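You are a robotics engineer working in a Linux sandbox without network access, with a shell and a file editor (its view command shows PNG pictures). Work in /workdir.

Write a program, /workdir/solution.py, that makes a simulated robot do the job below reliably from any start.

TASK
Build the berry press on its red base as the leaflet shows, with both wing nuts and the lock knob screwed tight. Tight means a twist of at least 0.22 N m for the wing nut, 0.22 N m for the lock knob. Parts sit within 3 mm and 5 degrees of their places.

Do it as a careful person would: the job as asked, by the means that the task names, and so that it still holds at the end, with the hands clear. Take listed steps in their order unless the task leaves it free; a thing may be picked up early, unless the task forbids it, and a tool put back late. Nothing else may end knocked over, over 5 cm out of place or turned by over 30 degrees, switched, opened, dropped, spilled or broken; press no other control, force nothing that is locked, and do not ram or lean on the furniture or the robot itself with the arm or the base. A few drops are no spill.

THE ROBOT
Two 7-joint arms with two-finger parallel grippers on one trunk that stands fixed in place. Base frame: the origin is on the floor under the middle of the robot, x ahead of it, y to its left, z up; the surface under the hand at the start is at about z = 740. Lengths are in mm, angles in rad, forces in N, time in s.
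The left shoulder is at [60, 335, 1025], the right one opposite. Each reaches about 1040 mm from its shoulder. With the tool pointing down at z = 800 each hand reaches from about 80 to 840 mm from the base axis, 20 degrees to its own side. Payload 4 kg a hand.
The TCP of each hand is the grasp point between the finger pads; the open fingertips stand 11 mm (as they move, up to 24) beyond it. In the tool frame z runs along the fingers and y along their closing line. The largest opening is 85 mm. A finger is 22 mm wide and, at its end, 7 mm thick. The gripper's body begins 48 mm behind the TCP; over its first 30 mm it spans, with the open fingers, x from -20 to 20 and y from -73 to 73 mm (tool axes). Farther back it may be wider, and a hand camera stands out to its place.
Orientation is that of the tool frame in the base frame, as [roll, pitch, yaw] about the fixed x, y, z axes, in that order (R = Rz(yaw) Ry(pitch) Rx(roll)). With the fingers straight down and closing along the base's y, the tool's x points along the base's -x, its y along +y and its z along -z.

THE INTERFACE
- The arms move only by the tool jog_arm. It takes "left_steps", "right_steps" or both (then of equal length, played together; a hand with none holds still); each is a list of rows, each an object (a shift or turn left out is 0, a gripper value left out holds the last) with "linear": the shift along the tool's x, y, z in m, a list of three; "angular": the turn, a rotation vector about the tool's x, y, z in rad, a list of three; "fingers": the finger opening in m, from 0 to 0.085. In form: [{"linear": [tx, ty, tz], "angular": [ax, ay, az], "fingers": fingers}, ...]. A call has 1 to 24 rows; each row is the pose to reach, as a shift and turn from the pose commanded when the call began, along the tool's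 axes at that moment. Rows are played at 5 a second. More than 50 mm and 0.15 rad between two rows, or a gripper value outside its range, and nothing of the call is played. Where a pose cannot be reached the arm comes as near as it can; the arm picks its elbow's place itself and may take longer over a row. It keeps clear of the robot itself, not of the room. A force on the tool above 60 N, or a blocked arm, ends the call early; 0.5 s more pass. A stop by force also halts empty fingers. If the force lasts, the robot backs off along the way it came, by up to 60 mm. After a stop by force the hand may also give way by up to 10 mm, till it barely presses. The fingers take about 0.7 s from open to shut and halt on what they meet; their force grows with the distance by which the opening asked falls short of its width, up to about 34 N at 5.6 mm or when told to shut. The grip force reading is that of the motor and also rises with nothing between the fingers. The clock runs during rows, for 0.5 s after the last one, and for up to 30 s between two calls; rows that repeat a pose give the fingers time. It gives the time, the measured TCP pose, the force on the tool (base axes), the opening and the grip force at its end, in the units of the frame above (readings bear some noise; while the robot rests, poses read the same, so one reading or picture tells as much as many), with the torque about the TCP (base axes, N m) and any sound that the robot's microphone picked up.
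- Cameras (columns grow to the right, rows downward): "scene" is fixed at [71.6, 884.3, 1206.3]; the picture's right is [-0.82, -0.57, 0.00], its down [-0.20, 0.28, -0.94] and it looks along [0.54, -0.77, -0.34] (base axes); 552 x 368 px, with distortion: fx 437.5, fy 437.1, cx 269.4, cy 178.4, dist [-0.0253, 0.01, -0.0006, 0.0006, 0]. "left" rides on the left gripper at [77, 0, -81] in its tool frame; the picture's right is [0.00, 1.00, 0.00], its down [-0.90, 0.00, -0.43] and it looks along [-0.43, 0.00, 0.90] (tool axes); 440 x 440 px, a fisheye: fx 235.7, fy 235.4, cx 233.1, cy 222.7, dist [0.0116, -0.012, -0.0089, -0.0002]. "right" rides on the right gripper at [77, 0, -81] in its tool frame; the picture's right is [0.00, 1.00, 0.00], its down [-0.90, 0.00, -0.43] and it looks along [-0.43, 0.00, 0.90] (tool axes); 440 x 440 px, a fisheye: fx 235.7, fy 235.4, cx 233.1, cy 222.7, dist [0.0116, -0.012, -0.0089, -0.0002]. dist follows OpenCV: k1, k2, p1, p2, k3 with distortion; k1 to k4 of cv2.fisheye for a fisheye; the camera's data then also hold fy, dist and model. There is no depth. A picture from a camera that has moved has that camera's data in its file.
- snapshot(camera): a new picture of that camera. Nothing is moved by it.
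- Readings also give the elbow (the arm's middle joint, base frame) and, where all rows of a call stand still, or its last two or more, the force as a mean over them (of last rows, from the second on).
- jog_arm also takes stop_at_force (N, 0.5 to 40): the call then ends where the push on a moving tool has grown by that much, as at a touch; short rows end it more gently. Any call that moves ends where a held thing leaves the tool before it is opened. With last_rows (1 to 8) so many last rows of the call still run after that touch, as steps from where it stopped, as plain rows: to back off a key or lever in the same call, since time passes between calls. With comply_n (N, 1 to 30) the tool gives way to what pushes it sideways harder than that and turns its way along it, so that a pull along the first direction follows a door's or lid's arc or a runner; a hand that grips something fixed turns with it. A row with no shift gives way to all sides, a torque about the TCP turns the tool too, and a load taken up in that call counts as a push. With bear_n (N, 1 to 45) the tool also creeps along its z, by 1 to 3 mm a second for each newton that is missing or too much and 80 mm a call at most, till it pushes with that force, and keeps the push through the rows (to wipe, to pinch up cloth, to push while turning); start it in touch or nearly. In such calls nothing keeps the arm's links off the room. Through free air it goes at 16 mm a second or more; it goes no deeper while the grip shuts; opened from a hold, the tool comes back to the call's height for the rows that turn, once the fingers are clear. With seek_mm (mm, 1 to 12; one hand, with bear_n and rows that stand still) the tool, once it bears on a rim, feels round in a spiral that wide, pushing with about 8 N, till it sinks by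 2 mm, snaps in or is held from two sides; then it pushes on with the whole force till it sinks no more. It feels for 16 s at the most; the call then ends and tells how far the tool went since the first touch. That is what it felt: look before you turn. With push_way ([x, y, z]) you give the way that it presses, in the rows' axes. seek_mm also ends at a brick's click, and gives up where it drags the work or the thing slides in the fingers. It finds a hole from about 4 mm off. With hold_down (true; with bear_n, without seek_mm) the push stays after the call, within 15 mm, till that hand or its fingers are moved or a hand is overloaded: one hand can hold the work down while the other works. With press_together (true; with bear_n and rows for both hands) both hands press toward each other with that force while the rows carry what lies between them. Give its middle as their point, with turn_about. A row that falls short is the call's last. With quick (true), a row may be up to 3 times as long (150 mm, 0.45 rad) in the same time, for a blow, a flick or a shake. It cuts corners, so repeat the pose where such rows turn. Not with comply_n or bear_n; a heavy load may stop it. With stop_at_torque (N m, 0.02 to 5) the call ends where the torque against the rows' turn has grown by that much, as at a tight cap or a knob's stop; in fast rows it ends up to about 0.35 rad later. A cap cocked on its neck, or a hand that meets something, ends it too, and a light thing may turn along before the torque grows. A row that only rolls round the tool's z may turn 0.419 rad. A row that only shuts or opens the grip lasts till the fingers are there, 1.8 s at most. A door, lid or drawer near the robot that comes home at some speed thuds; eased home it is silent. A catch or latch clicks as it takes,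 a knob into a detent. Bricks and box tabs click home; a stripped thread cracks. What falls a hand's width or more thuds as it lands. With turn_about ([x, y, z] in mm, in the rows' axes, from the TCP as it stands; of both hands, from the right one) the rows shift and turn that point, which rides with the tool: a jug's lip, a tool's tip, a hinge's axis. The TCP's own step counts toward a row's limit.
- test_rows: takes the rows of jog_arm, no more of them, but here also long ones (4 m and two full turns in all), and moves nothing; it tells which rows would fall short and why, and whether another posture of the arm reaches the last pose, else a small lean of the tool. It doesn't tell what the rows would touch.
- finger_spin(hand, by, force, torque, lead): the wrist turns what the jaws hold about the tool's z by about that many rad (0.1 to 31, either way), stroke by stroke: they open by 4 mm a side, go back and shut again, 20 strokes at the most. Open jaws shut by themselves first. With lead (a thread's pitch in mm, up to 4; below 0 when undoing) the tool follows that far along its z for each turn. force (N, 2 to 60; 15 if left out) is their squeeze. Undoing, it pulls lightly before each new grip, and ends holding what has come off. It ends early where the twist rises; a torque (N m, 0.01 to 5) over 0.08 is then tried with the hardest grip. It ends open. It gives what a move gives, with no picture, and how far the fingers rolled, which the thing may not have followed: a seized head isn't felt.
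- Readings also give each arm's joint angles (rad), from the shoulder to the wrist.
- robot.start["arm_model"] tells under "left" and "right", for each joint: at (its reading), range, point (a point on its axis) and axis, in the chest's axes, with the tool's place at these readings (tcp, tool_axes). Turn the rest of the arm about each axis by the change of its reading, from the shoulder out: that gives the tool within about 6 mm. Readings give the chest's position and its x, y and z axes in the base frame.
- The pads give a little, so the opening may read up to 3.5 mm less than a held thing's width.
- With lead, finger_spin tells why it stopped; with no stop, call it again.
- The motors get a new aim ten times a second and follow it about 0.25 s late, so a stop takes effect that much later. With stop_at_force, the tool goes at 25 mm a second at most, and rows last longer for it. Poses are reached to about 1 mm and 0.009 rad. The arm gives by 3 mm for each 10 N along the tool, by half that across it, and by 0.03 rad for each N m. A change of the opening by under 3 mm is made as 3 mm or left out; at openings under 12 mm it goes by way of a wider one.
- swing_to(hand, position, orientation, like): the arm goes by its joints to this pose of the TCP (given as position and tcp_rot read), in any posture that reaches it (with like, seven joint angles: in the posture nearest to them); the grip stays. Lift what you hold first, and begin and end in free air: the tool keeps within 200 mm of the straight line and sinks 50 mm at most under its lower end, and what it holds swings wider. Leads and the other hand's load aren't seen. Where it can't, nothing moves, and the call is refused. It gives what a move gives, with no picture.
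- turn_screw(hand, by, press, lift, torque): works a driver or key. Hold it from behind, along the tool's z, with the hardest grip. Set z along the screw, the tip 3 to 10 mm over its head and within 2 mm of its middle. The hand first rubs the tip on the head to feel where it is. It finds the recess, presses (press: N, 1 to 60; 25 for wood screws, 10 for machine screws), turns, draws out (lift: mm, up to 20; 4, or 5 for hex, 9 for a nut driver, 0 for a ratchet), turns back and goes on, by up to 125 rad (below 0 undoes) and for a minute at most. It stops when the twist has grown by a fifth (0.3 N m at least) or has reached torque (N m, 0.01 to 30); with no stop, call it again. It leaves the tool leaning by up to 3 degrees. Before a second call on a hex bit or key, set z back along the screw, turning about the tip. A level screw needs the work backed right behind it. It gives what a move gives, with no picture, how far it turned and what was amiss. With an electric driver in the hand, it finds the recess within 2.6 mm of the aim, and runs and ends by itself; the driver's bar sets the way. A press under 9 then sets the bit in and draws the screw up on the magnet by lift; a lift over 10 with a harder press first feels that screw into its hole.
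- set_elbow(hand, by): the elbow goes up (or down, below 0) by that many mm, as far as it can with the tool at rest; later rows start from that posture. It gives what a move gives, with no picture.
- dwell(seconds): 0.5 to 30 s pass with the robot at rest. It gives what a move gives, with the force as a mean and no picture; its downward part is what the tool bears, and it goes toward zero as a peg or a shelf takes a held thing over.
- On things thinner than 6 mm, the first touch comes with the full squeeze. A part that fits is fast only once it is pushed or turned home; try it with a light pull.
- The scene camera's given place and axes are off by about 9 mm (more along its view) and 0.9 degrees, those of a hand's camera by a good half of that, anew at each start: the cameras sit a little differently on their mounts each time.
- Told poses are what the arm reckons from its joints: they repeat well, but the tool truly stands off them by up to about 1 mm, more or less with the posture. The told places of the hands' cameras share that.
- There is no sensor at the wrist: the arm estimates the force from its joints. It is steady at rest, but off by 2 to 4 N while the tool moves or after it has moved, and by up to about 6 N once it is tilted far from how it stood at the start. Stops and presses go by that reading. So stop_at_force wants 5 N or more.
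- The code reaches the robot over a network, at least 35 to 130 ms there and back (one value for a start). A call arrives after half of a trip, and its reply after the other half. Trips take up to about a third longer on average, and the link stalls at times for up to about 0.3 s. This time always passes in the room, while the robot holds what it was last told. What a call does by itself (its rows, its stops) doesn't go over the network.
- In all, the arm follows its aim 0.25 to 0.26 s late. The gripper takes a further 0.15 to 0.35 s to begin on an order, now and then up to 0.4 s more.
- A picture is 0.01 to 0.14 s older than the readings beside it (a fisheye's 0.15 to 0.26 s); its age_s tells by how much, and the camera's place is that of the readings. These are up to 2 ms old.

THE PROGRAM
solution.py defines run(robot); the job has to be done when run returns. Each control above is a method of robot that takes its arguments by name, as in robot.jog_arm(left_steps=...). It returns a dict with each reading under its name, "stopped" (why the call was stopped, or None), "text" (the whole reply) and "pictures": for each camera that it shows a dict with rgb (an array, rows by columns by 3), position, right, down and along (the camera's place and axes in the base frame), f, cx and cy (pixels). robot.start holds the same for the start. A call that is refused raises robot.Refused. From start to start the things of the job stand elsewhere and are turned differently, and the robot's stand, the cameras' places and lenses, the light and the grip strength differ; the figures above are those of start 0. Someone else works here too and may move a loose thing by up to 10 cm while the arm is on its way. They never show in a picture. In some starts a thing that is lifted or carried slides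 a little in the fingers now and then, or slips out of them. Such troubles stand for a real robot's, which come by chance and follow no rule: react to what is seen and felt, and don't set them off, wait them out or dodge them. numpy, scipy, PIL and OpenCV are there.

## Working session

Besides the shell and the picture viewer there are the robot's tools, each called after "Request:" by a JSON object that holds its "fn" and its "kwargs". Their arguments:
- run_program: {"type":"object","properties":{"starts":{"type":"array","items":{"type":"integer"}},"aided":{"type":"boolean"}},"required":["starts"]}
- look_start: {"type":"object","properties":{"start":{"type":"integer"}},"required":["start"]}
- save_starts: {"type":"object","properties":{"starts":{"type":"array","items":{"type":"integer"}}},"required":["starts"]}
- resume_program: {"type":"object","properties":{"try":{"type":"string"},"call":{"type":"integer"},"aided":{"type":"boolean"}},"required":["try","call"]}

Start 0 reads:
time_s: 0.0
left_position: [420.5, 186.6, 1111.7]
left_tcp_rot: [-3.141, -0.002, -3.14]
left_contact_force: [0.0, 0.0, 0.0]
left_moment: [0.0, 0.0, 0.0]
left_gripper_width: 85.3
left_grasp_force: 0.0
left_joint angles: [0.012, 0.208, -0.464, 1.436, 0.093, 1.52, 2.669]
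left_elbow: [143.9, 334.8, 1436.9]
right_position: [411.8, -205.1, 1095.0]
right_tcp_rot: [3.14, -0.002, 3.138]
right_contact_force: [0.0, 0.0, 0.0]
right_moment: [0.0, 0.0, 0.0]
right_gripper_width: 85.3
right_grasp_force: 0.0
right_joint angles: [-0.503, 0.311, -1.134, 1.517, 0.279, 1.492, 2.503]
right_elbow: [164.0, -397.0, 1427.0]
chest position: [-0.1, 0.1, 1024.9]
chest axes: [[1.0, 0.0, 0.0], [0.0, 1.0, 0.0], [0.0, 0.0, 1.0]]
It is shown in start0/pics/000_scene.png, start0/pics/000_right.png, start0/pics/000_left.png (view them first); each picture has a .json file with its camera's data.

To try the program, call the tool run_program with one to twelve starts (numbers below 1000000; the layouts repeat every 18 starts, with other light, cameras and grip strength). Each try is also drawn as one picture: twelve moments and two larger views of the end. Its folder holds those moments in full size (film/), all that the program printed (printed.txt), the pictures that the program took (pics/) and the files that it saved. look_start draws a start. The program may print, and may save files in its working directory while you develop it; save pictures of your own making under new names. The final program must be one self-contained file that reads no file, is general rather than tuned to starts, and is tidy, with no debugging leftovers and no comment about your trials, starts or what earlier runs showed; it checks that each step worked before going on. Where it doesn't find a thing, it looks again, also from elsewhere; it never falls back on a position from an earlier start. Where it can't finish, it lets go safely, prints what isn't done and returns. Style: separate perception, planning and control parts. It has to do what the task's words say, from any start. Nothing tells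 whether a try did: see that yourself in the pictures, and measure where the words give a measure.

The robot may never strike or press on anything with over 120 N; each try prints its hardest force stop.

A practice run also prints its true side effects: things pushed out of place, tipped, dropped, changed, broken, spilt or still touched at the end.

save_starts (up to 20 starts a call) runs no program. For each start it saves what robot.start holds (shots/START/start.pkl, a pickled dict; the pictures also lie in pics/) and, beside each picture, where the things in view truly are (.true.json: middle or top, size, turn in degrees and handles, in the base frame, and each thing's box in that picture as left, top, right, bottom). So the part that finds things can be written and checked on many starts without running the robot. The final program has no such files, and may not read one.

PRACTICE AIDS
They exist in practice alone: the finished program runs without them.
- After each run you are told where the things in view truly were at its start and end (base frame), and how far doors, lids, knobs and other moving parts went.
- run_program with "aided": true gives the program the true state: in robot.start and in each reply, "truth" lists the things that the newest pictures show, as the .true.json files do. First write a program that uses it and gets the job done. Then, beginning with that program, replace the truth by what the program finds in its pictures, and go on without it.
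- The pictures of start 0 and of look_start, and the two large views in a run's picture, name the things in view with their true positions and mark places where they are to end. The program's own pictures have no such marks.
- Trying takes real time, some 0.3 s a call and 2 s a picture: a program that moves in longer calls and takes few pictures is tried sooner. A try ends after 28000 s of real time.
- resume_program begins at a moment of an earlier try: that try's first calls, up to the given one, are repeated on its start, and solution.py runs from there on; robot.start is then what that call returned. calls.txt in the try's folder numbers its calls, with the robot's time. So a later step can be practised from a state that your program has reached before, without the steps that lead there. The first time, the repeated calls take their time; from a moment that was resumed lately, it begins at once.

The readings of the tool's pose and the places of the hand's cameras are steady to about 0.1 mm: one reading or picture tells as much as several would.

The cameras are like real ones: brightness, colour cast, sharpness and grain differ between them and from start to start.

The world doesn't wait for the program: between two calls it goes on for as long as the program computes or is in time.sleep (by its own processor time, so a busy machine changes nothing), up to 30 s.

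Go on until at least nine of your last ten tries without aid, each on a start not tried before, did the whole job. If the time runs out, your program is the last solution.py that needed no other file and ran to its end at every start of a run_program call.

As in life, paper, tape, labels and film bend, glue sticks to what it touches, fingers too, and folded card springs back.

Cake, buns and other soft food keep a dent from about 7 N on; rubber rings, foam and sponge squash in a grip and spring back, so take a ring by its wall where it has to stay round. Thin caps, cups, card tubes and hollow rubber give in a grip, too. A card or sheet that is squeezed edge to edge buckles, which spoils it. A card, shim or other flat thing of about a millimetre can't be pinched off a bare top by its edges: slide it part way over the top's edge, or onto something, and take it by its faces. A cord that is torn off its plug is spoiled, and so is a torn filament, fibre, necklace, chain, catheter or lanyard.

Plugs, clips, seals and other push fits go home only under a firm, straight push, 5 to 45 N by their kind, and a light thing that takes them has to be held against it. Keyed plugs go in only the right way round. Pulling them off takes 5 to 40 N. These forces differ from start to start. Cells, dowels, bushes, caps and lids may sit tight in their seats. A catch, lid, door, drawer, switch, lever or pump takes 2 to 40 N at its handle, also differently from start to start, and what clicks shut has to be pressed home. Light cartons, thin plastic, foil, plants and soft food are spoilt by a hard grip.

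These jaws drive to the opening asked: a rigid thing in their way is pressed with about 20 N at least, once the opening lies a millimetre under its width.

```bash
cd /workdir; ls -laR . | head -50; nproc; free -g; python3 -V; pip list 2>/dev/null | head -60
```

```text
.:
total 16
drwxr-xr-x  4 agent agent 4096 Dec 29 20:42 .
drwxr-xr-x 22 root  root  4096 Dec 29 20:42 ..
drwxr-xr-x  2 agent agent 4096 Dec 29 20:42 pics
drwxr-xr-x  3 agent agent 4096 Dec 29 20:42 start0

./pics:
total 8
drwxr-xr-x 2 agent agent 4096 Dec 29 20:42 .
drwxr-xr-x 4 agent agent 4096 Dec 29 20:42 ..

./start0:
total 12
drwxr-xr-x 3 agent agent 4096 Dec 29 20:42 .
drwxr-xr-x 4 agent agent 4096 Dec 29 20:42 ..
drwxr-xr-x 2 agent agent 4096 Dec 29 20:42 pics

./start0/pics:
total 944
drwxr-xr-x 2 agent agent   4096 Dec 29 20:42 .
drwxr-xr-x 3 agent agent   4096 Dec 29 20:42 ..
-rw-r--r-- 1 agent agent    266 Jan  1  1970 000_left.json
-rw-r--r-- 1 agent agent 340380 Jan  1  1970 000_left.png
-rw-r--r-- 1 agent agent    270 Jan  1  1970 000_right.json
-rw-r--r-- 1 agent agent 293546 Jan  1  1970 000_right.png
-rw-r--r-- 1 agent agent    273 Jan  1  1970 000_scene.json
-rw-r--r-- 1 agent agent 305927 Jan  1  1970 000_scene.png
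2
               total        used        free      shared  buff/cache   available
Mem:               3           0           3           0           0           3
Swap:              0           0           0
Python 3.13.15
```

View /workdir/start0/pics/000_scene.png

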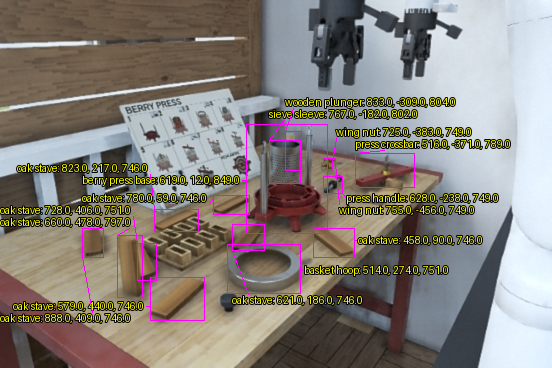

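View /workdir/start0/pics/000_right.png

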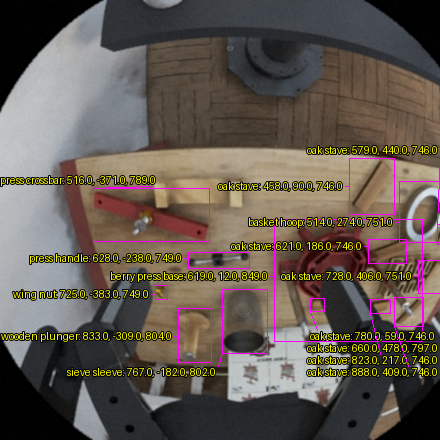

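View /workdir/start0/pics/000_left.png

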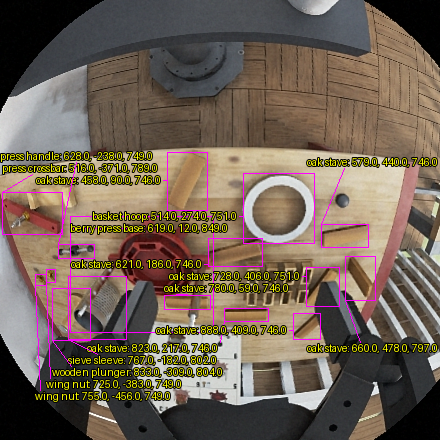

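Request:
{"fn": "save_starts", "kwargs": {"starts": [0,1,2,3,4,5,6,7,8,9,10,11,12,13,14,15,16,17]}}

```text
shots/0: start.pkl, pics/000_scene.true.json, pics/000_right.true.json, pics/000_left.true.json
shots/1: start.pkl, pics/000_scene.true.json, pics/000_right.true.json, pics/000_left.true.json
shots/2: start.pkl, pics/000_scene.true.json, pics/000_right.true.json, pics/000_left.true.json
shots/3: start.pkl, pics/000_scene.true.json, pics/000_right.true.json, pics/000_left.true.json
shots/4: start.pkl, pics/000_scene.true.json, pics/000_right.true.json, pics/000_left.true.json
shots/5: start.pkl, pics/000_scene.true.json, pics/000_right.true.json, pics/000_left.true.json
shots/6: start.pkl, pics/000_scene.true.json, pics/000_right.true.json, pics/000_left.true.json
shots/7: start.pkl, pics/000_scene.true.json, pics/000_right.true.json, pics/000_left.true.json
shots/8: start.pkl, pics/000_scene.true.json, pics/000_right.true.json, pics/000_left.true.json
shots/9: start.pkl, pics/000_scene.true.json, pics/000_right.true.json, pics/000_left.true.json
shots/10: start.pkl, pics/000_scene.true.json, pics/000_right.true.json, pics/000_left.true.json
shots/11: start.pkl, pics/000_scene.true.json, pics/000_right.true.json, pics/000_left.true.json
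shots/12: start.pkl, pics/000_scene.true.json, pics/000_right.true.json, pics/000_left.true.json
shots/13: start.pkl, pics/000_scene.true.json, pics/000_right.true.json, pics/000_left.true.json
shots/14: start.pkl, pics/000_scene.true.json, pics/000_right.true.json, pics/000_left.true.json
shots/15: start.pkl, pics/000_scene.true.json, pics/000_right.true.json, pics/000_left.true.json
shots/16: start.pkl, pics/000_scene.true.json, pics/000_right.true.json, pics/000_left.true.json
shots/17: start.pkl, pics/000_scene.true.json, pics/000_right.true.json, pics/000_left.true.json
```

```bash
cd /workdir; cat start0/pics/*.json; python3 -c "
import numpy, scipy, cv2, PIL; print(numpy.__version__, scipy.__version__, cv2.__version__, PIL.__version__)"; python3 -c "import matplotlib" ; python3 -c "import sklearn"; python3 -c "import torch"; python3 -c "import numba"; which gcc g++ cc clang; python3 -c "help('modules')" 2>/dev/null | head -120
```

```text
{"position": [342.7, 185.2, 1193.8], "right": [0.0006, 1.0, 0.0009], "down": [0.9028, -0.0009, 0.43], "along": [0.43, 0.0006, -0.9028], "f": 235.7, "cx": 233.1, "cy": 222.7, "fy": 235.4, "dist": [0.0116, -0.012, -0.0089, -0.0002], "model": "fisheye", "age_s": 0.216}{"position": [335.1, -205.6, 1175.9], "right": [0.0041, 1.0, 0.0032], "down": [0.9028, -0.005, 0.4301], "along": [0.4302, 0.0012, -0.9028], "f": 235.7, "cx": 233.1, "cy": 222.7, "fy": 235.4, "dist": [0.0116, -0.012, -0.0089, -0.0002], "model": "fisheye", "age_s": 0.208}{"position": [71.6, 884.3, 1206.3], "right": [-0.8186, -0.5744, 0.0], "down": [-0.1973, 0.2812, -0.9391], "along": [0.5394, -0.7688, -0.3435], "f": 437.5, "cx": 269.4, "cy": 178.4, "fy": 437.1, "dist": [-0.0253, 0.01, -0.0006, 0.0006, 0], "model": "radial", "age_s": 0.094}2.3.5 1.16.1 4.12.0 12.3.0

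Please wait a moment while I gather a list of all available modules...

OpenGL              _stat               fcntl               readline
PIL                 _statistics         filecmp             reprlib
__future__          _string             fileinput           resource
__hello__           _strptime           fnmatch             rlcompleter
__phello__          _struct             fractions           robot_link
_abc                _suggestions        fsspec              runpy
_aix_support        _symtable           ftplib              sched
_android_support    _sysconfig          functools           scipy
_apple_support      _sysconfigdata__linux_x86_64-linux-gnu gc                  secrets
_ast                _testbuffer         genericpath         select
_asyncio            _testcapi           getopt              selectors
_bisect             _testclinic         getpass             shelve
_blake2             _testclinic_limited gettext             shlex
_bz2                _testexternalinspection glfw                shutil
_codecs             _testimportmultiple glob                signal
_codecs_cn          _testinternalcapi   graphlib            site
_codecs_hk          _testlimitedcapi    grp                 smtplib
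_codecs_iso2022     _testmultiphase     gzip                socket
_codecs_jp          _testsinglephase    hashlib             socketserver
_codecs_kr          _thread             heapq               sqlite3
_codecs_tw          _threading_local    hmac                sre_compile
_collections        _tokenize           html                sre_constants
_collections_abc    _tracemalloc        http                sre_parse
_colorize           _typing             idlelib             ssl
_compat_pickle      _uuid               imaplib             stat
_compression        _warnings           importlib           statistics
_contextvars        _weakref            importlib_resources string
_csv                _weakrefset         inspect             stringprep
_ctypes             _xxtestfuzz         io                  struct
_ctypes_test        _zoneinfo           ipaddress           subprocess
_curses             abc                 itertools           symtable
_curses_panel       absl                json                sys
_datetime           antigravity         keyword             sysconfig
_dbm                argparse            linecache           syslog
_decimal            array               locale              tabnanny
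_elementtree        ast                 logging             tarfile
_functools          asyncio             lzma                tempfile
_gdbm               atexit              mailbox             termios
_hashlib            base64              marshal             test
_heapq              bdb                 math                textwrap
_imp                binascii            mimetypes           this
_interpchannels     bisect              mmap                threading
_interpqueues       builtins            modulefinder        time
_interpreters       bz2                 mujoco              timeit
_io                 cProfile            multiprocessing     tkinter
_ios_support        calendar            netrc               token
_json               cmath               ntpath              tokenize
_locale             cmd                 nturl2path          tomllib
_lsprof             code                numbers             trace
_lzma               codecs              numpy               traceback
_markupbase         codeop              opcode              tracemalloc
_md5                collections         operator            tty
_multibytecodec     colorsys            optparse            turtle
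_multiprocessing    compileall          os                  turtledemo
_opcode             concurrent          pathlib             types
_opcode_metadata    configparser        pdb                 typing
_operator           contextlib          pickle              typing_extensions
_osx_support        contextvars         pickletools         unicodedata
_pickle             copy                pkgutil             unittest
_posixshmem         copyreg             platform            urllib
_posixsubprocess    csv                 plistlib            uuid
_py_abc             ctypes              poplib              venv
_pydatetime         curses              posix               warnings
_pydecimal          cv2                 posixpath           wave
_pyio               dataclasses         pprint              weakref
_pylong             datetime            profile             webbrowser
_pyrepl             dbm                 pstats              wsgiref
_queue              decimal             pty                 xml
_random             difflib             pwd                 xmlrpc
_sha1               dis                 py_compile          xxlimited
_sha2               doctest             pyclbr              xxlimited_35
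_sha3               email               pydoc               xxsubtype
_signal             encodings           pydoc_data          zipapp
_sitebuiltins       ensurepip           pyexpat             zipfile
_socket             enum                queue               zipimport
_sqlite3            errno               quopri              zipp
_sre                etils               random              zlib
_ssl                faulthandler        re                  zoneinfo

Enter any module name to get more help.  Or, type "modules spam" to search
for modules whose name or summary contain the string "spam".
Traceback (most recent call last):
  File "<string>", line 1, in <module>
    import matplotlib
ModuleNotFoundError: No module named 'matplotlib'
Traceback (most recent call last):
  File "<string>", line 1, in <module>
    import sklearn
ModuleNotFoundError: No module named 'sklearn'
Traceback (most recent call last):
  File "<string>", line 1, in <module>
    import torch
ModuleNotFoundError: No module named 'torch'
Traceback (most recent call last):
  File "<string>", line 1, in <module>
    import numba
ModuleNotFoundError: No module named 'numba'
which: no gcc in (/usr/local/sbin:/usr/local/bin:/usr/sbin:/usr/bin:/sbin:/bin)
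which: no g++ in (/usr/local/sbin:/usr/local/bin:/usr/sbin:/usr/bin:/sbin:/bin)
which: no cc in (/usr/local/sbin:/usr/local/bin:/usr/sbin:/usr/bin:/sbin:/bin)
which: no clang in (/usr/local/sbin:/usr/local/bin:/usr/sbin:/usr/bin:/sbin:/bin)
```

```bash
cd /workdir; ls shots/0 shots/0/pics; cat shots/0/pics/000_scene.true.json; echo; python3 -c "
import pickle
d=pickle.load(open('shots/0/start.pkl','rb'))
for k,v in d.items():
    if k=='pictures':
        for c,p in v.items(): print(c,{a:(b.shape if a=='rgb' else b) for a,b in p.items()})
    else: print(k,':',v)
"
```

```text
shots/0:
pics
start.pkl

shots/0/pics:
000_left.json
000_left.png
000_left.true.json
000_right.json
000_right.png
000_right.true.json
000_scene.json
000_scene.png
000_scene.true.json
{"time_s": 0.0, "things": [{"name": "berry press base", "centre": [619.0, 12.0, 849.0], "size": [244.0, 197.0, 218.0], "yaw": -88.0, "tilt": 0, "foot_top_z": [740.0, 958.0], "box": [246, 124, 327, 233]}, {"name": "oak stave", "centre": [621.0, 186.0, 746.0], "size": [12.0, 36.0, 115.0], "yaw": 109.0, "tilt": 90, "foot_top_z": [740.0, 752.0], "box": [232, 224, 264, 250]}, {"name": "oak stave", "centre": [579.0, 440.0, 746.0], "size": [12.0, 36.0, 115.0], "yaw": 46.0, "tilt": 90, "foot_top_z": [740.0, 752.0], "box": [150, 277, 204, 320]}, {"name": "oak stave", "centre": [458.0, 90.0, 746.0], "size": [12.0, 36.0, 115.0], "yaw": -40.0, "tilt": 90, "foot_top_z": [740.0, 752.0], "box": [313, 228, 354, 257]}, {"name": "oak stave", "centre": [780.0, 59.0, 746.0], "size": [12.0, 36.0, 115.0], "yaw": 141.0, "tilt": 90, "foot_top_z": [740.0, 752.0], "box": [213, 195, 249, 214]}, {"name": "oak stave", "centre": [660.0, 478.0, 797.0], "size": [12.0, 36.0, 115.0], "yaw": -85.0, "tilt": 0, "foot_top_z": [740.0, 855.0], "box": [117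, 235, 142, 297]}, {"name": "oak stave", "centre": [728.0, 406.0, 751.0], "size": [12.0, 36.0, 115.0], "yaw": -90.0, "tilt": 87, "foot_top_z": [740.0, 763.0], "box": [137, 243, 156, 280]}, {"name": "oak stave", "centre": [823.0, 217.0, 746.0], "size": [12.0, 36.0, 115.0], "yaw": 47.0, "tilt": 90, "foot_top_z": [740.0, 752.0], "box": [154, 209, 198, 231]}, {"name": "oak stave", "centre": [888.0, 409.0, 746.0], "size": [12.0, 36.0, 115.0], "yaw": -43.0, "tilt": 90, "foot_top_z": [740.0, 752.0], "box": [82, 228, 103, 257]}, {"name": "basket hoop", "centre": [514.0, 274.0, 751.0], "size": [145.0, 145.0, 23.0], "yaw": -76.0, "tilt": 0, "foot_top_z": [740.0, 763.0], "box": [227, 244, 300, 293]}, {"name": "sieve sleeve", "centre": [767.0, -182.0, 802.0], "size": [93.0, 93.0, 125.0], "yaw": 173.0, "tilt": 0, "foot_top_z": [740.0, 865.0], "box": [269, 140, 300, 183]}, {"name": "wooden plunger", "centre": [833.0, -309.0, 804.0], "size": [84.0, 84.0, 128.0], "yaw": -80.0, "tilt": 0, "foot_top_z": [740.0, 868.0], "box": [285, 131, 301, 170]}, {"name": "press crossbar", "centre": [516.0, -371.0, 789.0], "size": [242.0, 30.0, 99.0], "yaw": 71.0, "tilt": 0, "foot_top_z": [740.0, 839.0], "box": [355, 153, 414, 187]}, {"name": "press handle", "centre": [628.0, -238.0, 749.0], "size": [135.0, 23.0, 19.0], "yaw": -82.0, "tilt": 0, "foot_top_z": [740.0, 759.0], "box": [323, 176, 342, 193]}, {"name": "wing nut", "centre": [725.0, -383.0, 749.0], "size": [44.0, 19.0, 25.0], "yaw": 160.0, "tilt": 90, "foot_top_z": [740.0, 759.0], "box": [321, 163, 332, 169]}, {"name": "wing nut", "centre": [755.0, -456.0, 749.0], "size": [44.0, 19.0, 25.0], "yaw": 52.0, "tilt": 90, "foot_top_z": [740.0, 759.0], "box": [323, 158, 335, 163]}]}
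stopped : None
text : time_s: 0.0
left_position: [420.5, 186.6, 1111.7]
left_tcp_rot: [-3.141, -0.002, -3.14]
left_contact_force: [0.0, 0.0, 0.0]
left_moment: [0.0, 0.0, 0.0]
left_gripper_width: 85.3
left_grasp_force: 0.0
left_joint angles: [0.012, 0.208, -0.464, 1.436, 0.093, 1.52, 2.669]
left_elbow: [143.9, 334.8, 1436.9]
right_position: [411.8, -205.1, 1095.0]
right_tcp_rot: [3.14, -0.002, 3.138]
right_contact_force: [0.0, 0.0, 0.0]
right_moment: [0.0, 0.0, 0.0]
right_gripper_width: 85.3
right_grasp_force: 0.0
right_joint angles: [-0.503, 0.311, -1.134, 1.517, 0.279, 1.492, 2.503]
right_elbow: [164.0, -397.0, 1427.0]
chest position: [-0.1, 0.1, 1024.9]
chest axes: [[1.0, 0.0, 0.0], [0.0, 1.0, 0.0], [0.0, 0.0, 1.0]]
time_s : 0.0
left_position : [420.5, 186.6, 1111.7]
left_tcp_rot : [-3.141, -0.002, -3.14]
left_contact_force : [0.0, 0.0, 0.0]
left_moment : [0.0, 0.0, 0.0]
left_gripper_width : 85.3
left_grasp_force : 0.0
left_joint angles : [0.012, 0.208, -0.464, 1.436, 0.093, 1.52, 2.669]
left_elbow : [143.9, 334.8, 1436.9]
right_position : [411.8, -205.1, 1095.0]
right_tcp_rot : [3.14, -0.002, 3.138]
right_contact_force : [0.0, 0.0, 0.0]
right_moment : [0.0, 0.0, 0.0]
right_gripper_width : 85.3
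right_grasp_force : 0.0
right_joint angles : [-0.503, 0.311, -1.134, 1.517, 0.279, 1.492, 2.503]
right_elbow : [164.0, -397.0, 1427.0]
chest position : [-0.1, 0.1, 1024.9]
chest axes : [[1.0, 0.0, 0.0], [0.0, 1.0, 0.0], [0.0, 0.0, 1.0]]
scene {'position': array([  71.6,  884.3, 1206.3]), 'right': array([-0.8186, -0.5744,  0.    ]), 'down': array([-0.1973,  0.2812, -0.9391]), 'along': array([ 0.5394, -0.7688, -0.3435]), 'f': 437.5, 'cx': 269.4, 'cy': 178.4, 'fy': 437.1, 'dist': array([-0.0253,  0.01  , -0.0006,  0.0006,  0.    ]), 'model': 'radial', 'age_s': 0.094, 'rgb': (368, 552, 3)}
right {'position': array([ 335.1, -205.6, 1175.9]), 'right': array([0.0041, 1.    , 0.0032]), 'down': array([ 0.9028, -0.005 ,  0.4301]), 'along': array([ 0.4302,  0.0012, -0.9028]), 'f': 235.7, 'cx': 233.1, 'cy': 222.7, 'fy': 235.4, 'dist': array([ 0.0116, -0.012 , -0.0089, -0.0002]), 'model': 'fisheye', 'age_s': 0.208, 'rgb': (440, 440, 3)}
left {'position': array([ 342.7,  185.2, 1193.8]), 'right': array([6.e-04, 1.e+00, 9.e-04]), 'down': array([ 9.028e-01, -9.000e-04,  4.300e-01]), 'along': array([ 4.300e-01,  6.000e-04, -9.028e-01]), 'f': 235.7, 'cx': 233.1, 'cy': 222.7, 'fy': 235.4, 'dist': array([ 0.0116, -0.012 , -0.0089, -0.0002]), 'model': 'fisheye', 'age_s': 0.216, 'rgb': (440, 440, 3)}
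arm_model : {'left': {'at': [0.01134, 0.20822, -0.46391, 1.43641, 0.09198, 1.51983, 2.66931], 'range': [[-3.05433, 3.05433], [-2.19911, 2.19911], [-3.05433, 3.05433], [0.03491, 2.53073], [-3.05433, 3.05433], [-2.04204, 2.04204], [-3.05433, 3.05433]], 'point': [[60.0, 330.0, -128.4], [60.1, 335.4, 0.0], [103.6, 341.3, 205.8], [144.2, 335.1, 412.3], [326.8, 234.9, 402.0], [421.0, 186.7, 396.5], [420.7, 186.5, 229.0]], 'axis': [[0.0, 0.0, -1.0], [0.0114, 0.9999, 0.0], [0.2066, -0.0024, 0.9784], [0.4479, 0.8893, -0.0925], [0.8897, -0.4536, -0.0521], [0.4541, 0.8909, -0.0007], [-0.0014, -0.0001, -1.0]], 'slides': [False, False, False, False, False, False, False], 'tcp': [420.5, 186.5, 87.0], 'tool_axes': [[-1.0, -0.0009, 0.0014], [-0.0009, 1.0, -0.0001], [-0.0014, -0.0001, -1.0]]}, 'right': {'at': [-0.50213, 0.31119, -1.13499, 1.51687, 0.2796, 1.49261, 2.5028], 'range': [[-3.05433, 3.05433], [-2.19911, 2.19911], [-3.05433, 3.05433], [0.03491, 2.53073], [-3.05433, 3.05433], [-2.04204, 2.04204], [-3.05433, 3.05433]], 'point': [[60.0, -330.0, -128.4], [57.4, -334.7, 0.0], [110.8, -371.3, 200.3], [163.8, -397.3, 402.3], [327.4, -268.8, 387.9], [412.2, -205.9, 379.6], [411.9, -205.4, 212.2]], 'axis': [[0.0, 0.0, 1.0], [0.4813, 0.8766, 0.0], [-0.2684, 0.1474, -0.952], [-0.5533, 0.7854, 0.2776], [-0.8019, -0.5924, 0.0778], [-0.594, 0.8044, 0.0025], [0.0012, -0.0022, 1.0]], 'slides': [False, False, False, False, False, False, False], 'tcp': [411.8, -205.1, 70.1], 'tool_axes': [[-1.0, 0.0027, 0.0012], [0.0027, 1.0, 0.0022], [-0.0012, 0.0022, -1.0]]}}
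```

```bash
cd /workdir; mkdir -p view; python3 -c "
import cv2,numpy as np
im=cv2.imread('shots/0/pics/000_scene.png')
cv2.imwrite('view/a.png',cv2.resize(im,None,fx=3,fy=3,interpolation=cv2.INTER_CUBIC))
a=cv2.imread('shots/0/pics/000_left.png');b=cv2.imread('shots/0/pics/000_right.png')
cv2.imwrite('view/b.png',cv2.resize(np.hstack([b,a]),None,fx=2.2,fy=2.2,interpolation=cv2.INTER_CUBIC))
"
```

```text
(no output)
```

View /workdir/view/a.png

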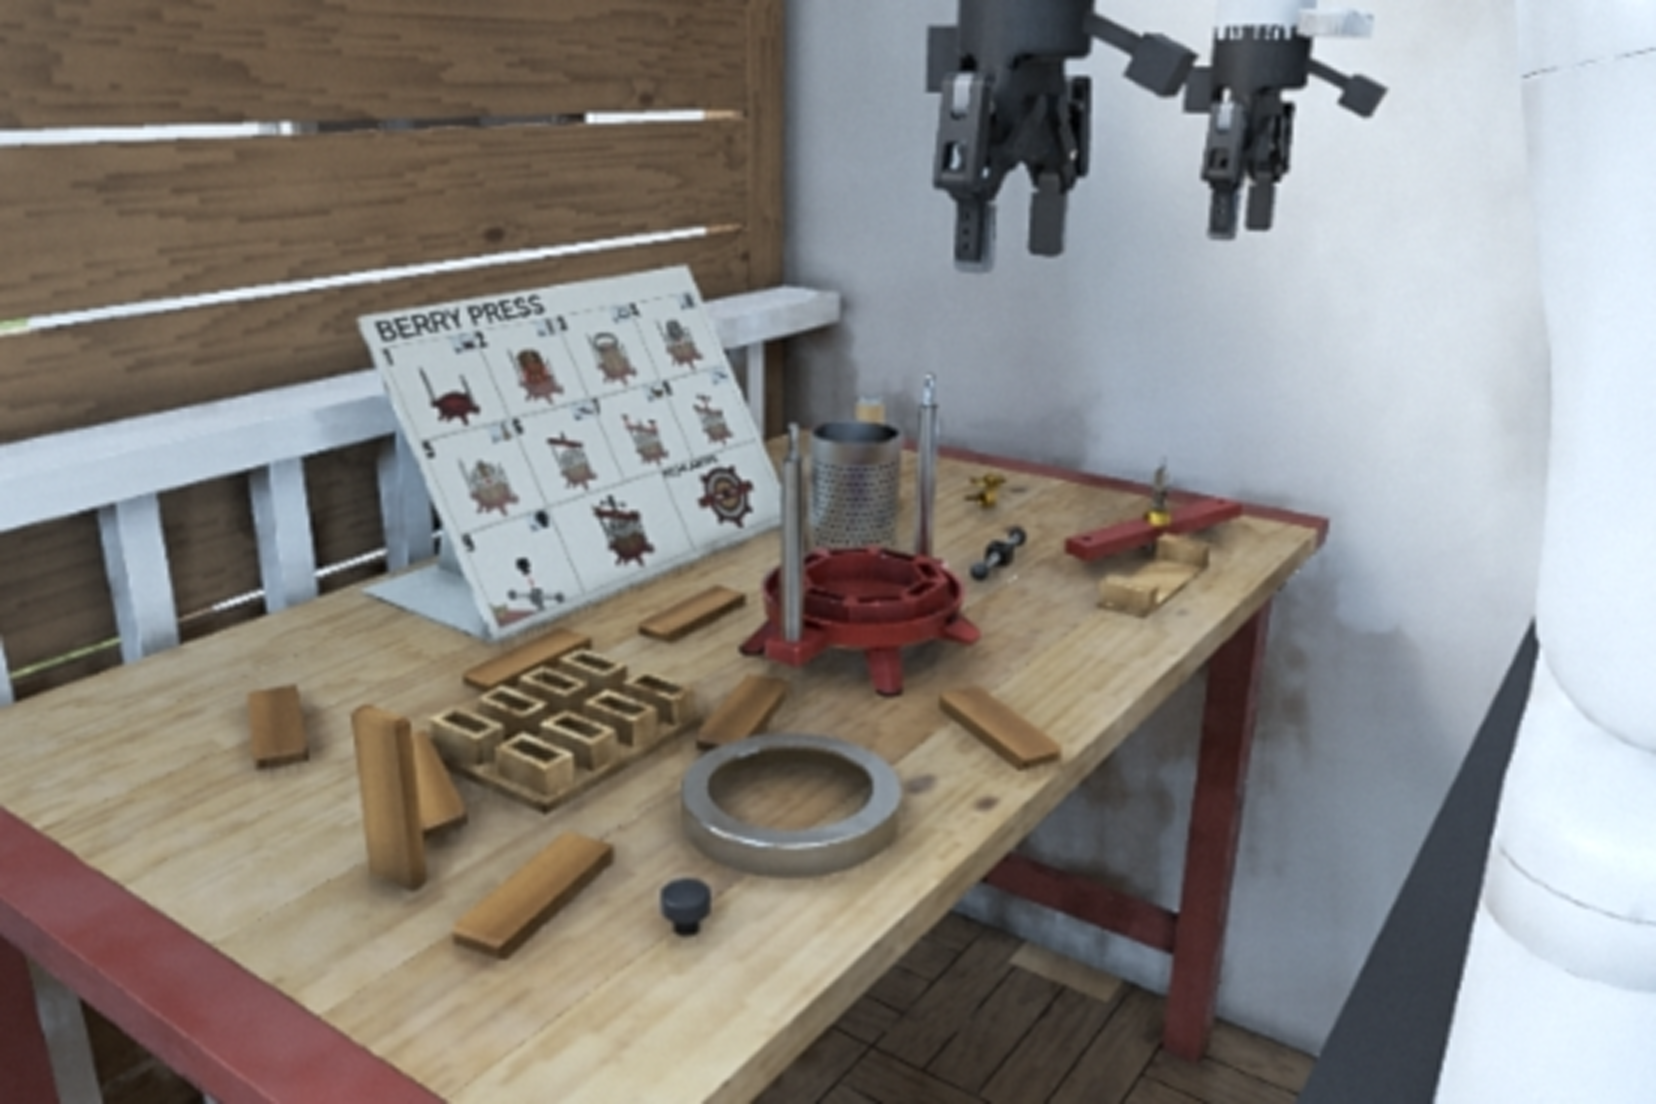

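View /workdir/view/b.png

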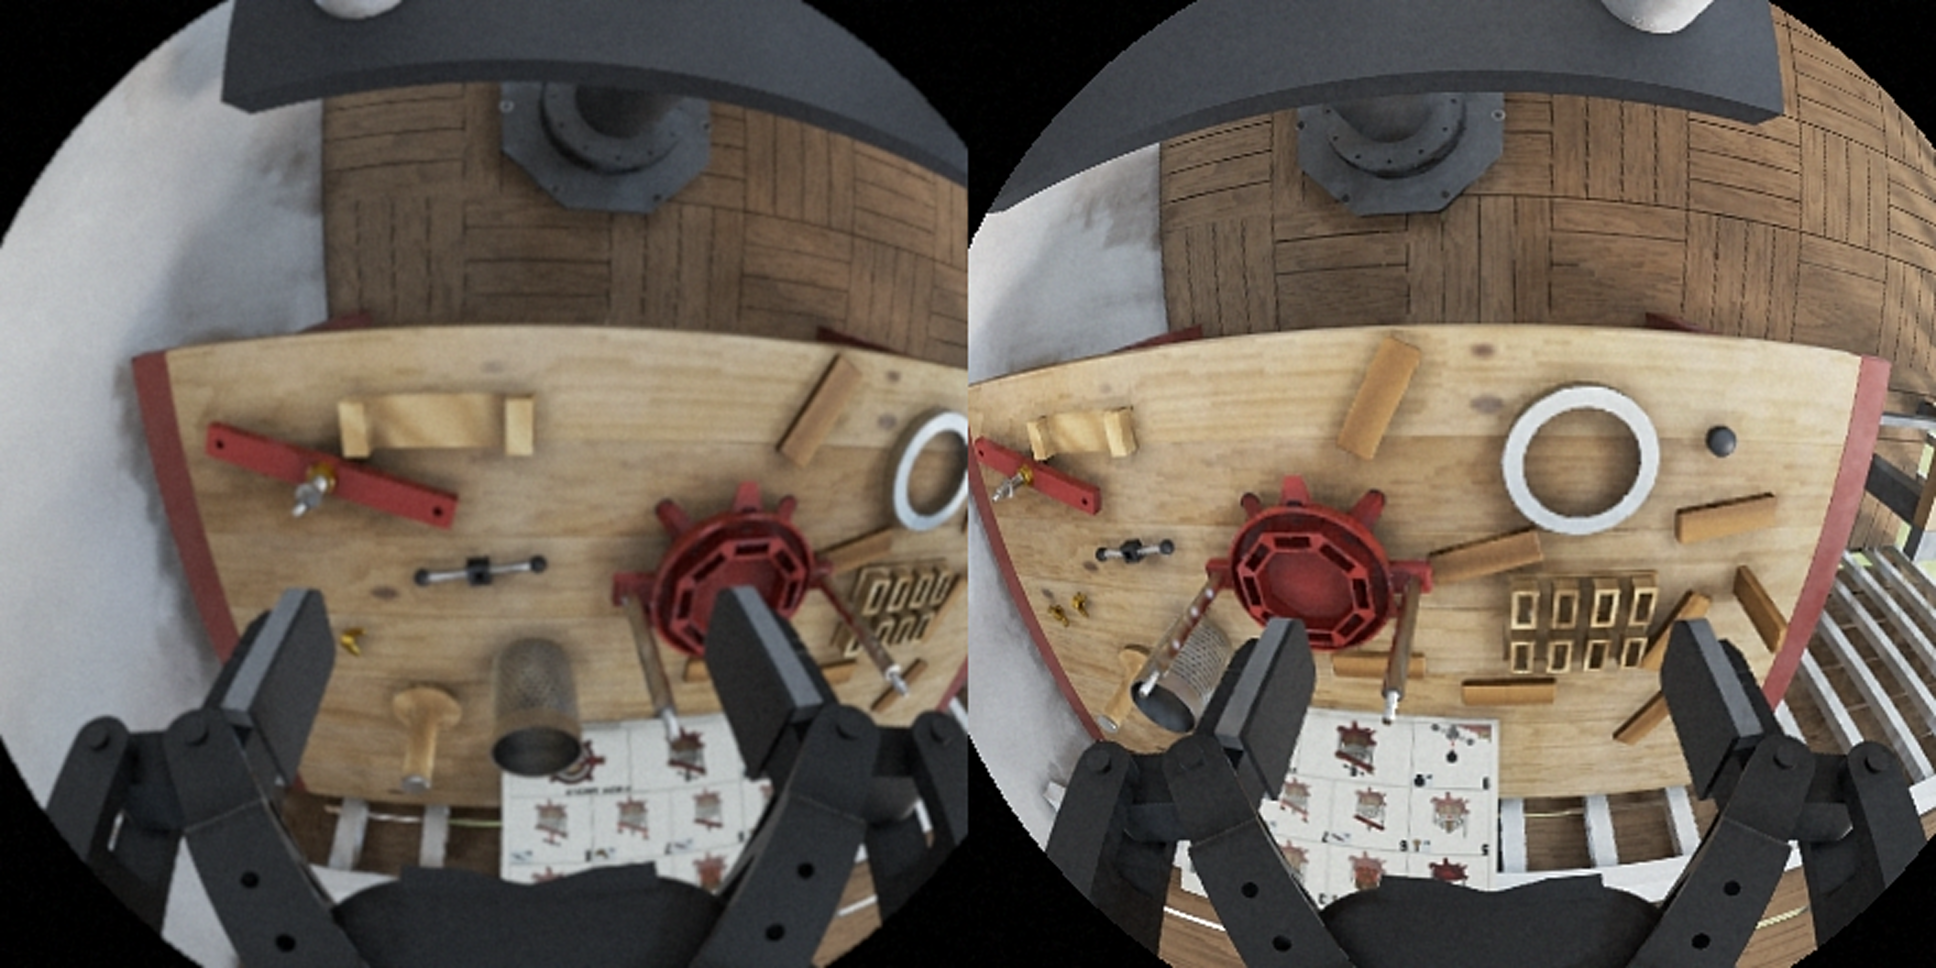

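```bash
cd /workdir; python3 -c "
import cv2,numpy as np
for g in range(3):
    ims=[cv2.resize(cv2.imread(f'shots/{i}/pics/000_scene.png'),None,fx=1.6,fy=1.6,interpolation=cv2.INTER_CUBIC) for i in range(g*6,g*6+6)]
    for k,im in enumerate(ims): cv2.putText(im,str(g*6+k),(5,30),0,1,(0,255,255),2)
    cv2.imwrite(f'view/g{g}.png',np.vstack([np.hstack(ims[i:i+2]) for i in (0,2,4)]))
"
python3 - <<'E'
import json
for i in range(18):
    seen={}
    for c in ('scene','left','right'):
        for t in json.load(open(f'/workdir/shots/{i}/pics/000_{c}.true.json'))['things']:
            seen[(t['name'],tuple(t['centre']))]=t
    print('---',i)
    st=[t for t in seen.values() if t['name']=='oak stave']
    print('  staves',[(int(t['centre'][0]),int(t['centre'][1]),int(t['centre'][2]),int(t['yaw']),t['tilt']) for t in st], st[0]['size'])
    print('  '+'; '.join(f"{t['name'].split()[-1]} {[int(x) for x in t['centre']]} {[int(x) for x in t['size']]} y{int(t['yaw'])} t{t['tilt']}" for t in sorted(seen.values(),key=lambda t:t['name']) if t['name']!='oak stave'))
E
```

```text
--- 0
  staves [(621, 186, 746, 109, 90), (579, 440, 746, 46, 90), (458, 90, 746, -40, 90), (780, 59, 746, 141, 90), (660, 478, 797, -85, 0), (728, 406, 751, -90, 87), (823, 217, 746, 47, 90), (888, 409, 746, -43, 90)] [12.0, 36.0, 115.0]
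  hoop [514, 274, 751] [145, 145, 23] y-76 t0; base [619, 12, 849] [244, 197, 218] y-88 t0; crossbar [516, -371, 789] [242, 30, 99] y71 t0; handle [628, -238, 749] [135, 23, 19] y-82 t0; sleeve [767, -182, 802] [93, 93, 125] y173 t0; nut [725, -383, 749] [44, 19, 25] y160 t90; nut [755, -456, 749] [44, 19, 25] y52 t90; plunger [833, -309, 804] [84, 84, 128] y-80 t0
--- 1
  staves [(430, 110, 746, -19, 90), (592, 162, 746, 98, 90), (466, 455, 746, -45, 90), (558, 229, 769, 179, 90), (785, 186, 746, 125, 90), (775, 441, 746, -149, 90), (623, 539, 746, 49, 90), (593, 418, 746, 85, 90)] [12.0, 36.0, 115.0]
  hoop [527, 283, 751] [145, 145, 23] y-91 t0; base [628, 1, 849] [244, 197, 218] y0 t0; crossbar [470, -217, 797] [242, 30, 99] y-89 t11; handle [604, -235, 749] [135, 23, 19] y-62 t0; sleeve [751, -161, 802] [93, 93, 125] y92 t0; nut [727, -352, 749] [44, 19, 25] y-25 t90; nut [589, -379, 749] [44, 19, 25] y122 t90; plunger [839, -323, 804] [84, 84, 128] y46 t0
--- 2
  staves [(419, 325, 746, -33, 90), (489, 454, 746, -27, 90), (406, 127, 746, -1, 90), (592, 420, 746, 47, 90), (831, 389, 746, 163, 90), (625, 568, 746, 92, 90), (475, 144, 746, -107, 90), (493, 374, 746, -66, 90)] [12.0, 36.0, 115.0]
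  hoop [520, 270, 751] [145, 145, 23] y-90 t0; base [614, 20, 849] [244, 197, 218] y-90 t0; crossbar [452, -395, 797] [242, 30, 99] y92 t11; handle [620, -199, 749] [135, 23, 19] y-83 t0; sleeve [783, -80, 802] [93, 93, 125] y93 t0; nut [613, -329, 749] [44, 19, 25] y34 t90; nut [541, -339, 749] [44, 19, 25] y-148 t90; plunger [763, -339, 804] [84, 84, 128] y49 t0
--- 3
  staves [(604, 462, 746, 118, 90), (490, 353, 746, 74, 90), (439, 43, 746, 108, 90), (850, 302, 746, 160, 90), (754, 46, 746, -139, 90), (659, 135, 751, 90, 88), (740, -47, 746, -126, 90), (487, -27, 746, 141, 90)] [12.0, 36.0, 115.0]
  hoop [507, 198, 751] [145, 145, 23] y90 t0; base [613, -30, 849] [244, 197, 218] y-90 t0; crossbar [493, -312, 799] [242, 30, 99] y-88 t0; handle [582, -241, 749] [135, 23, 19] y-90 t0; sleeve [869, -280, 802] [93, 93, 125] y-156 t0; nut [700, -237, 749] [44, 19, 25] y-33 t90; nut [640, -314, 749] [44, 19, 25] y-31 t90; plunger [720, -406, 804] [84, 84, 128] y-106 t0
--- 4
  staves [(656, 322, 746, 141, 90), (439, 24, 746, -56, 90), (488, 403, 746, -138, 90), (755, 41, 746, -72, 90), (584, 389, 746, -10, 90), (832, 199, 746, 83, 90), (771, 362, 746, -108, 90), (696, 76, 746, 97, 90)] [12.0, 36.0, 115.0]
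  hoop [502, 182, 751] [145, 145, 23] y-89 t0; base [659, -104, 849] [244, 197, 218] y-95 t0; crossbar [449, -269, 792] [242, 30, 99] y-80 t9; handle [554, -585, 749] [135, 23, 19] y-169 t0; sleeve [643, -334, 802] [93, 93, 125] y100 t0; nut [546, -355, 749] [44, 19, 25] y-61 t90; nut [781, -359, 749] [44, 19, 25] y-83 t90; plunger [558, -484, 804] [84, 84, 128] y-84 t0
--- 5
  staves [(699, 173, 746, 40, 90), (744, 42, 746, 18, 90), (632, 448, 746, -83, 90), (876, 248, 746, 27, 90), (583, 330, 760, 36, 78), (723, 117, 746, -119, 90), (618, 182, 746, 83, 90), (746, -102, 746, 146, 90)] [12.0, 36.0, 115.0]
  hoop [497, 269, 751] [145, 145, 23] y171 t0; base [574, -16, 849] [244, 197, 218] y177 t0; crossbar [449, -275, 799] [242, 30, 99] y-82 t0; handle [631, -214, 749] [135, 23, 19] y-108 t0; sleeve [762, -242, 802] [93, 93, 125] y116 t0; nut [655, -336, 749] [44, 19, 25] y16 t90; nut [536, -332, 749] [44, 19, 25] y149 t90; plunger [666, -468, 804] [84, 84, 128] y-99 t0
--- 6
  staves [(851, 290, 746, -44, 90), (554, 164, 763, 6, 108), (718, 372, 746, 138, 90), (623, 320, 797, -93, 0), (542, 457, 746, 56, 90), (830, 160, 746, -80, 90), (756, 341, 754, -44, 83), (813, 179, 758, 95, 100)] [12.0, 36.0, 115.0]
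  hoop [521, 159, 751] [145, 145, 23] y-94 t0; base [664, -64, 849] [244, 197, 218] y15 t0; crossbar [459, -246, 793] [242, 30, 99] y-99 t9; handle [592, -300, 749] [135, 23, 19] y108 t0; sleeve [721, -288, 802] [93, 93, 125] y-167 t0; nut [540, -493, 749] [44, 19, 25] y-14 t90; nut [726, -500, 749] [44, 19, 25] y-1 t90; plunger [778, -413, 804] [84, 84, 128] y-163 t0
--- 7
  staves [(649, 521, 746, 120, 90), (760, 219, 760, -67, 79), (702, 509, 746, -55, 90), (560, 416, 758, 88, 90), (743, 228, 751, 113, 90), (433, 185, 746, -11, 90), (800, 49, 746, -159, 90), (457, 549, 746, -155, 90)] [12.0, 36.0, 115.0]
  hoop [512, 312, 751] [145, 145, 23] y-91 t0; base [614, 70, 849] [244, 197, 218] y-90 t0; crossbar [518, -232, 799] [242, 30, 99] y-92 t0; handle [813, -186, 749] [135, 23, 19] y81 t0; sleeve [710, -144, 802] [93, 93, 125] y-11 t0; nut [446, -27, 749] [44, 19, 25] y166 t90; nut [583, -196, 749] [44, 19, 25] y115 t90; plunger [699, -288, 804] [84, 84, 128] y122 t0
--- 8
  staves [(480, 499, 746, 61, 90), (827, 489, 746, 157, 90), (672, 331, 797, -161, 0), (672, 241, 746, -96, 90), (488, 424, 797, 45, 0), (489, 175, 746, -130, 90), (723, 515, 746, 94, 90), (841, -82, 746, 151, 90)] [12.0, 36.0, 115.0]
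  hoop [570, 320, 751] [145, 145, 23] y-90 t0; base [663, 70, 849] [244, 197, 218] y-90 t0; crossbar [717, -370, 789] [242, 30, 99] y177 t0; handle [514, 18, 749] [135, 23, 19] y-73 t0; sleeve [680, -157, 802] [93, 93, 125] y19 t0; nut [581, -146, 749] [44, 19, 25] y94 t90; nut [600, -294, 749] [44, 19, 25] y146 t90; plunger [919, -238, 804] [84, 84, 128] y157 t0
--- 9
  staves [(490, 480, 746, 84, 90), (577, 547, 746, -1, 90), (491, 55, 746, 167, 90), (653, 400, 797, 69, 0), (558, 409, 746, -116, 90), (612, 443, 746, 26, 90), (844, 311, 746, 3, 90), (757, 279, 778, 9, 90)] [12.0, 36.0, 115.0]
  hoop [468, 294, 751] [145, 145, 23] y-106 t0; base [675, 88, 849] [244, 197, 218] y-179 t0; crossbar [475, -253, 799] [242, 30, 99] y-84 t0; handle [549, -163, 749] [135, 23, 19] y88 t0; sleeve [662, -196, 802] [93, 93, 125] y93 t0; nut [486, -88, 749] [44, 19, 25] y14 t90; nut [699, -86, 749] [44, 19, 25] y-41 t90; plunger [632, -372, 804] [84, 84, 128] y93 t0
--- 10
  staves [(880, -241, 797, 127, 0), (774, -272, 751, -70, 90), (680, -91, 746, -29, 90), (798, -506, 746, 103, 90), (604, -348, 746, -96, 90), (466, -332, 746, -29, 90), (646, -563, 746, 93, 90), (907, -383, 746, -127, 90)] [12.0, 36.0, 115.0]
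  hoop [577, -253, 751] [145, 145, 23] y57 t0; base [429, -514, 849] [244, 197, 218] y-43 t0; crossbar [125, -777, 755] [242, 30, 99] y-153 t90; handle [562, -673, 749] [135, 23, 19] y-171 t0; sleeve [365, -716, 802] [93, 93, 125] y-157 t0; nut [465, -810, 749] [44, 19, 25] y-63 t90; nut [193, -893, 749] [44, 19, 25] y169 t90; plunger [383, -903, 804] [84, 84, 128] y-144 t0
--- 11
  staves [(615, 244, 746, -4, 90), (620, 88, 746, -11, 90), (859, 317, 746, 148, 90), (579, 333, 746, -165, 90), (477, 346, 746, -176, 90), (472, 280, 746, 12, 90), (786, 231, 768, 0, 65), (657, 319, 752, -135, 90)] [12.0, 36.0, 115.0]
  hoop [498, 161, 751] [145, 145, 23] y-5 t0; base [675, -90, 849] [244, 197, 218] y-86 t0; crossbar [414, -413, 789] [242, 30, 99] y-93 t0; handle [531, -123, 749] [135, 23, 19] y89 t0; sleeve [789, -339, 802] [93, 93, 125] y-52 t0; nut [400, -152, 749] [44, 19, 25] y-98 t90; nut [635, -264, 749] [44, 19, 25] y6 t90; plunger [556, -562, 804] [84, 84, 128] y-131 t0
--- 12
  staves [(526, 615, 746, 11, 90), (491, 237, 746, 77, 90), (638, 535, 746, -21, 90), (672, 496, 752, -82, 88), (849, 502, 746, 113, 90), (712, 212, 746, 24, 90), (780, 483, 751, -136, 90), (819, 377, 751, 180, 95)] [12.0, 36.0, 115.0]
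  hoop [500, 375, 751] [145, 145, 23] y-85 t0; base [705, 143, 849] [244, 197, 218] y178 t0; crossbar [524, -295, 789] [242, 30, 99] y-95 t0; handle [594, -64, 749] [135, 23, 19] y-88 t0; sleeve [496, 89, 802] [93, 93, 125] y124 t0; nut [587, -352, 749] [44, 19, 25] y34 t90; nut [517, -43, 749] [44, 19, 25] y65 t90; plunger [765, -68, 804] [84, 84, 128] y-156 t0
--- 13
  staves [(483, 439, 746, -105, 90), (752, 14, 746, -157, 90), (688, 132, 746, 177, 90), (806, 124, 746, -58, 90), (501, 391, 746, -176, 90), (664, 456, 746, -140, 90), (441, 318, 746, -12, 90), (414, 237, 746, -153, 90)] [12.0, 36.0, 115.0]
  hoop [533, 188, 751] [145, 145, 23] y-93 t0; base [613, -30, 849] [244, 197, 218] y-90 t0; crossbar [442, -103, 789] [242, 30, 99] y-97 t0; handle [767, -138, 749] [135, 23, 19] y83 t0; sleeve [700, -302, 802] [93, 93, 125] y-142 t0; nut [610, -477, 749] [44, 19, 25] y-161 t90; nut [542, -195, 749] [44, 19, 25] y-92 t90; plunger [768, -458, 804] [84, 84, 128] y-84 t0
--- 14
  staves [(464, 443, 746, -12, 90), (586, 381, 746, -151, 90), (718, 322, 746, -165, 90), (473, -59, 746, 80, 90), (816, 148, 746, 169, 90), (556, 83, 746, 90, 90), (840, 294, 746, -47, 90), (671, 67, 746, 123, 90)] [12.0, 36.0, 115.0]
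  hoop [529, 199, 751] [145, 145, 23] y172 t0; base [627, -90, 849] [244, 197, 218] y-89 t0; crossbar [384, -271, 755] [242, 30, 99] y93 t90; handle [663, -566, 749] [135, 23, 19] y22 t0; sleeve [713, -286, 802] [93, 93, 125] y-17 t0; nut [786, -96, 749] [44, 19, 25] y-71 t90; nut [659, -397, 749] [44, 19, 25] y-175 t90; plunger [782, -432, 804] [84, 84, 128] y33 t0
--- 15
  staves [(711, 462, 746, 139, 90), (804, 191, 746, -74, 90), (556, 41, 746, -15, 90), (647, 165, 746, 113, 90), (496, 378, 746, 14, 90), (603, 420, 746, 30, 90), (419, 138, 746, 172, 90), (729, 182, 797, -163, 0)] [12.0, 36.0, 115.0]
  hoop [520, 270, 751] [145, 145, 23] y-90 t0; base [614, 20, 849] [244, 197, 218] y-90 t0; crossbar [495, -387, 794] [242, 30, 99] y-76 t10; handle [714, -206, 749] [135, 23, 19] y127 t0; sleeve [893, -284, 802] [93, 93, 125] y-77 t0; nut [777, 68, 749] [44, 19, 25] y49 t90; nut [627, -315, 749] [44, 19, 25] y-54 t90; plunger [703, -441, 804] [84, 84, 128] y69 t0
--- 16
  staves [(550, 803, 746, -166, 90), (465, 924, 746, -24, 90), (547, 644, 746, 96, 90), (324, 933, 746, 99, 90), (207, 831, 746, 143, 90), (223, 517, 746, -173, 90), (312, 609, 746, -103, 90), (610, 661, 746, 146, 90)] [12.0, 36.0, 115.0]
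  hoop [110, 730, 751] [145, 145, 23] y136 t0; base [482, 465, 849] [244, 197, 218] y-104 t0; crossbar [654, 196, 792] [242, 30, 99] y142 t33; handle [694, 286, 749] [135, 23, 19] y-61 t0; sleeve [741, 384, 802] [93, 93, 125] y-30 t0; nut [865, 129, 749] [44, 19, 25] y147 t90; nut [815, 218, 749] [44, 19, 25] y64 t90; plunger [949, 391, 804] [84, 84, 128] y-65 t0
--- 17
  staves [(809, 150, 746, 69, 90), (699, 14, 746, -74, 90), (500, 437, 746, 107, 90), (848, 373, 746, 80, 90), (689, 18, 758, -82, 90), (676, 137, 746, -145, 90), (567, 337, 746, -110, 90), (648, 372, 753, -94, 86)] [12.0, 36.0, 115.0]
  hoop [501, 213, 751] [145, 145, 23] y-95 t0; base [528, -10, 849] [244, 197, 218] y-88 t0; crossbar [521, -314, 789] [242, 30, 99] y13 t0; handle [799, 4, 749] [135, 23, 19] y-100 t0; sleeve [755, -197, 802] [93, 93, 125] y30 t0; nut [750, -372, 749] [44, 19, 25] y99 t90; nut [542, -551, 749] [44, 19, 25] y90 t90; plunger [775, -469, 804] [84, 84, 128] y22 t0
```

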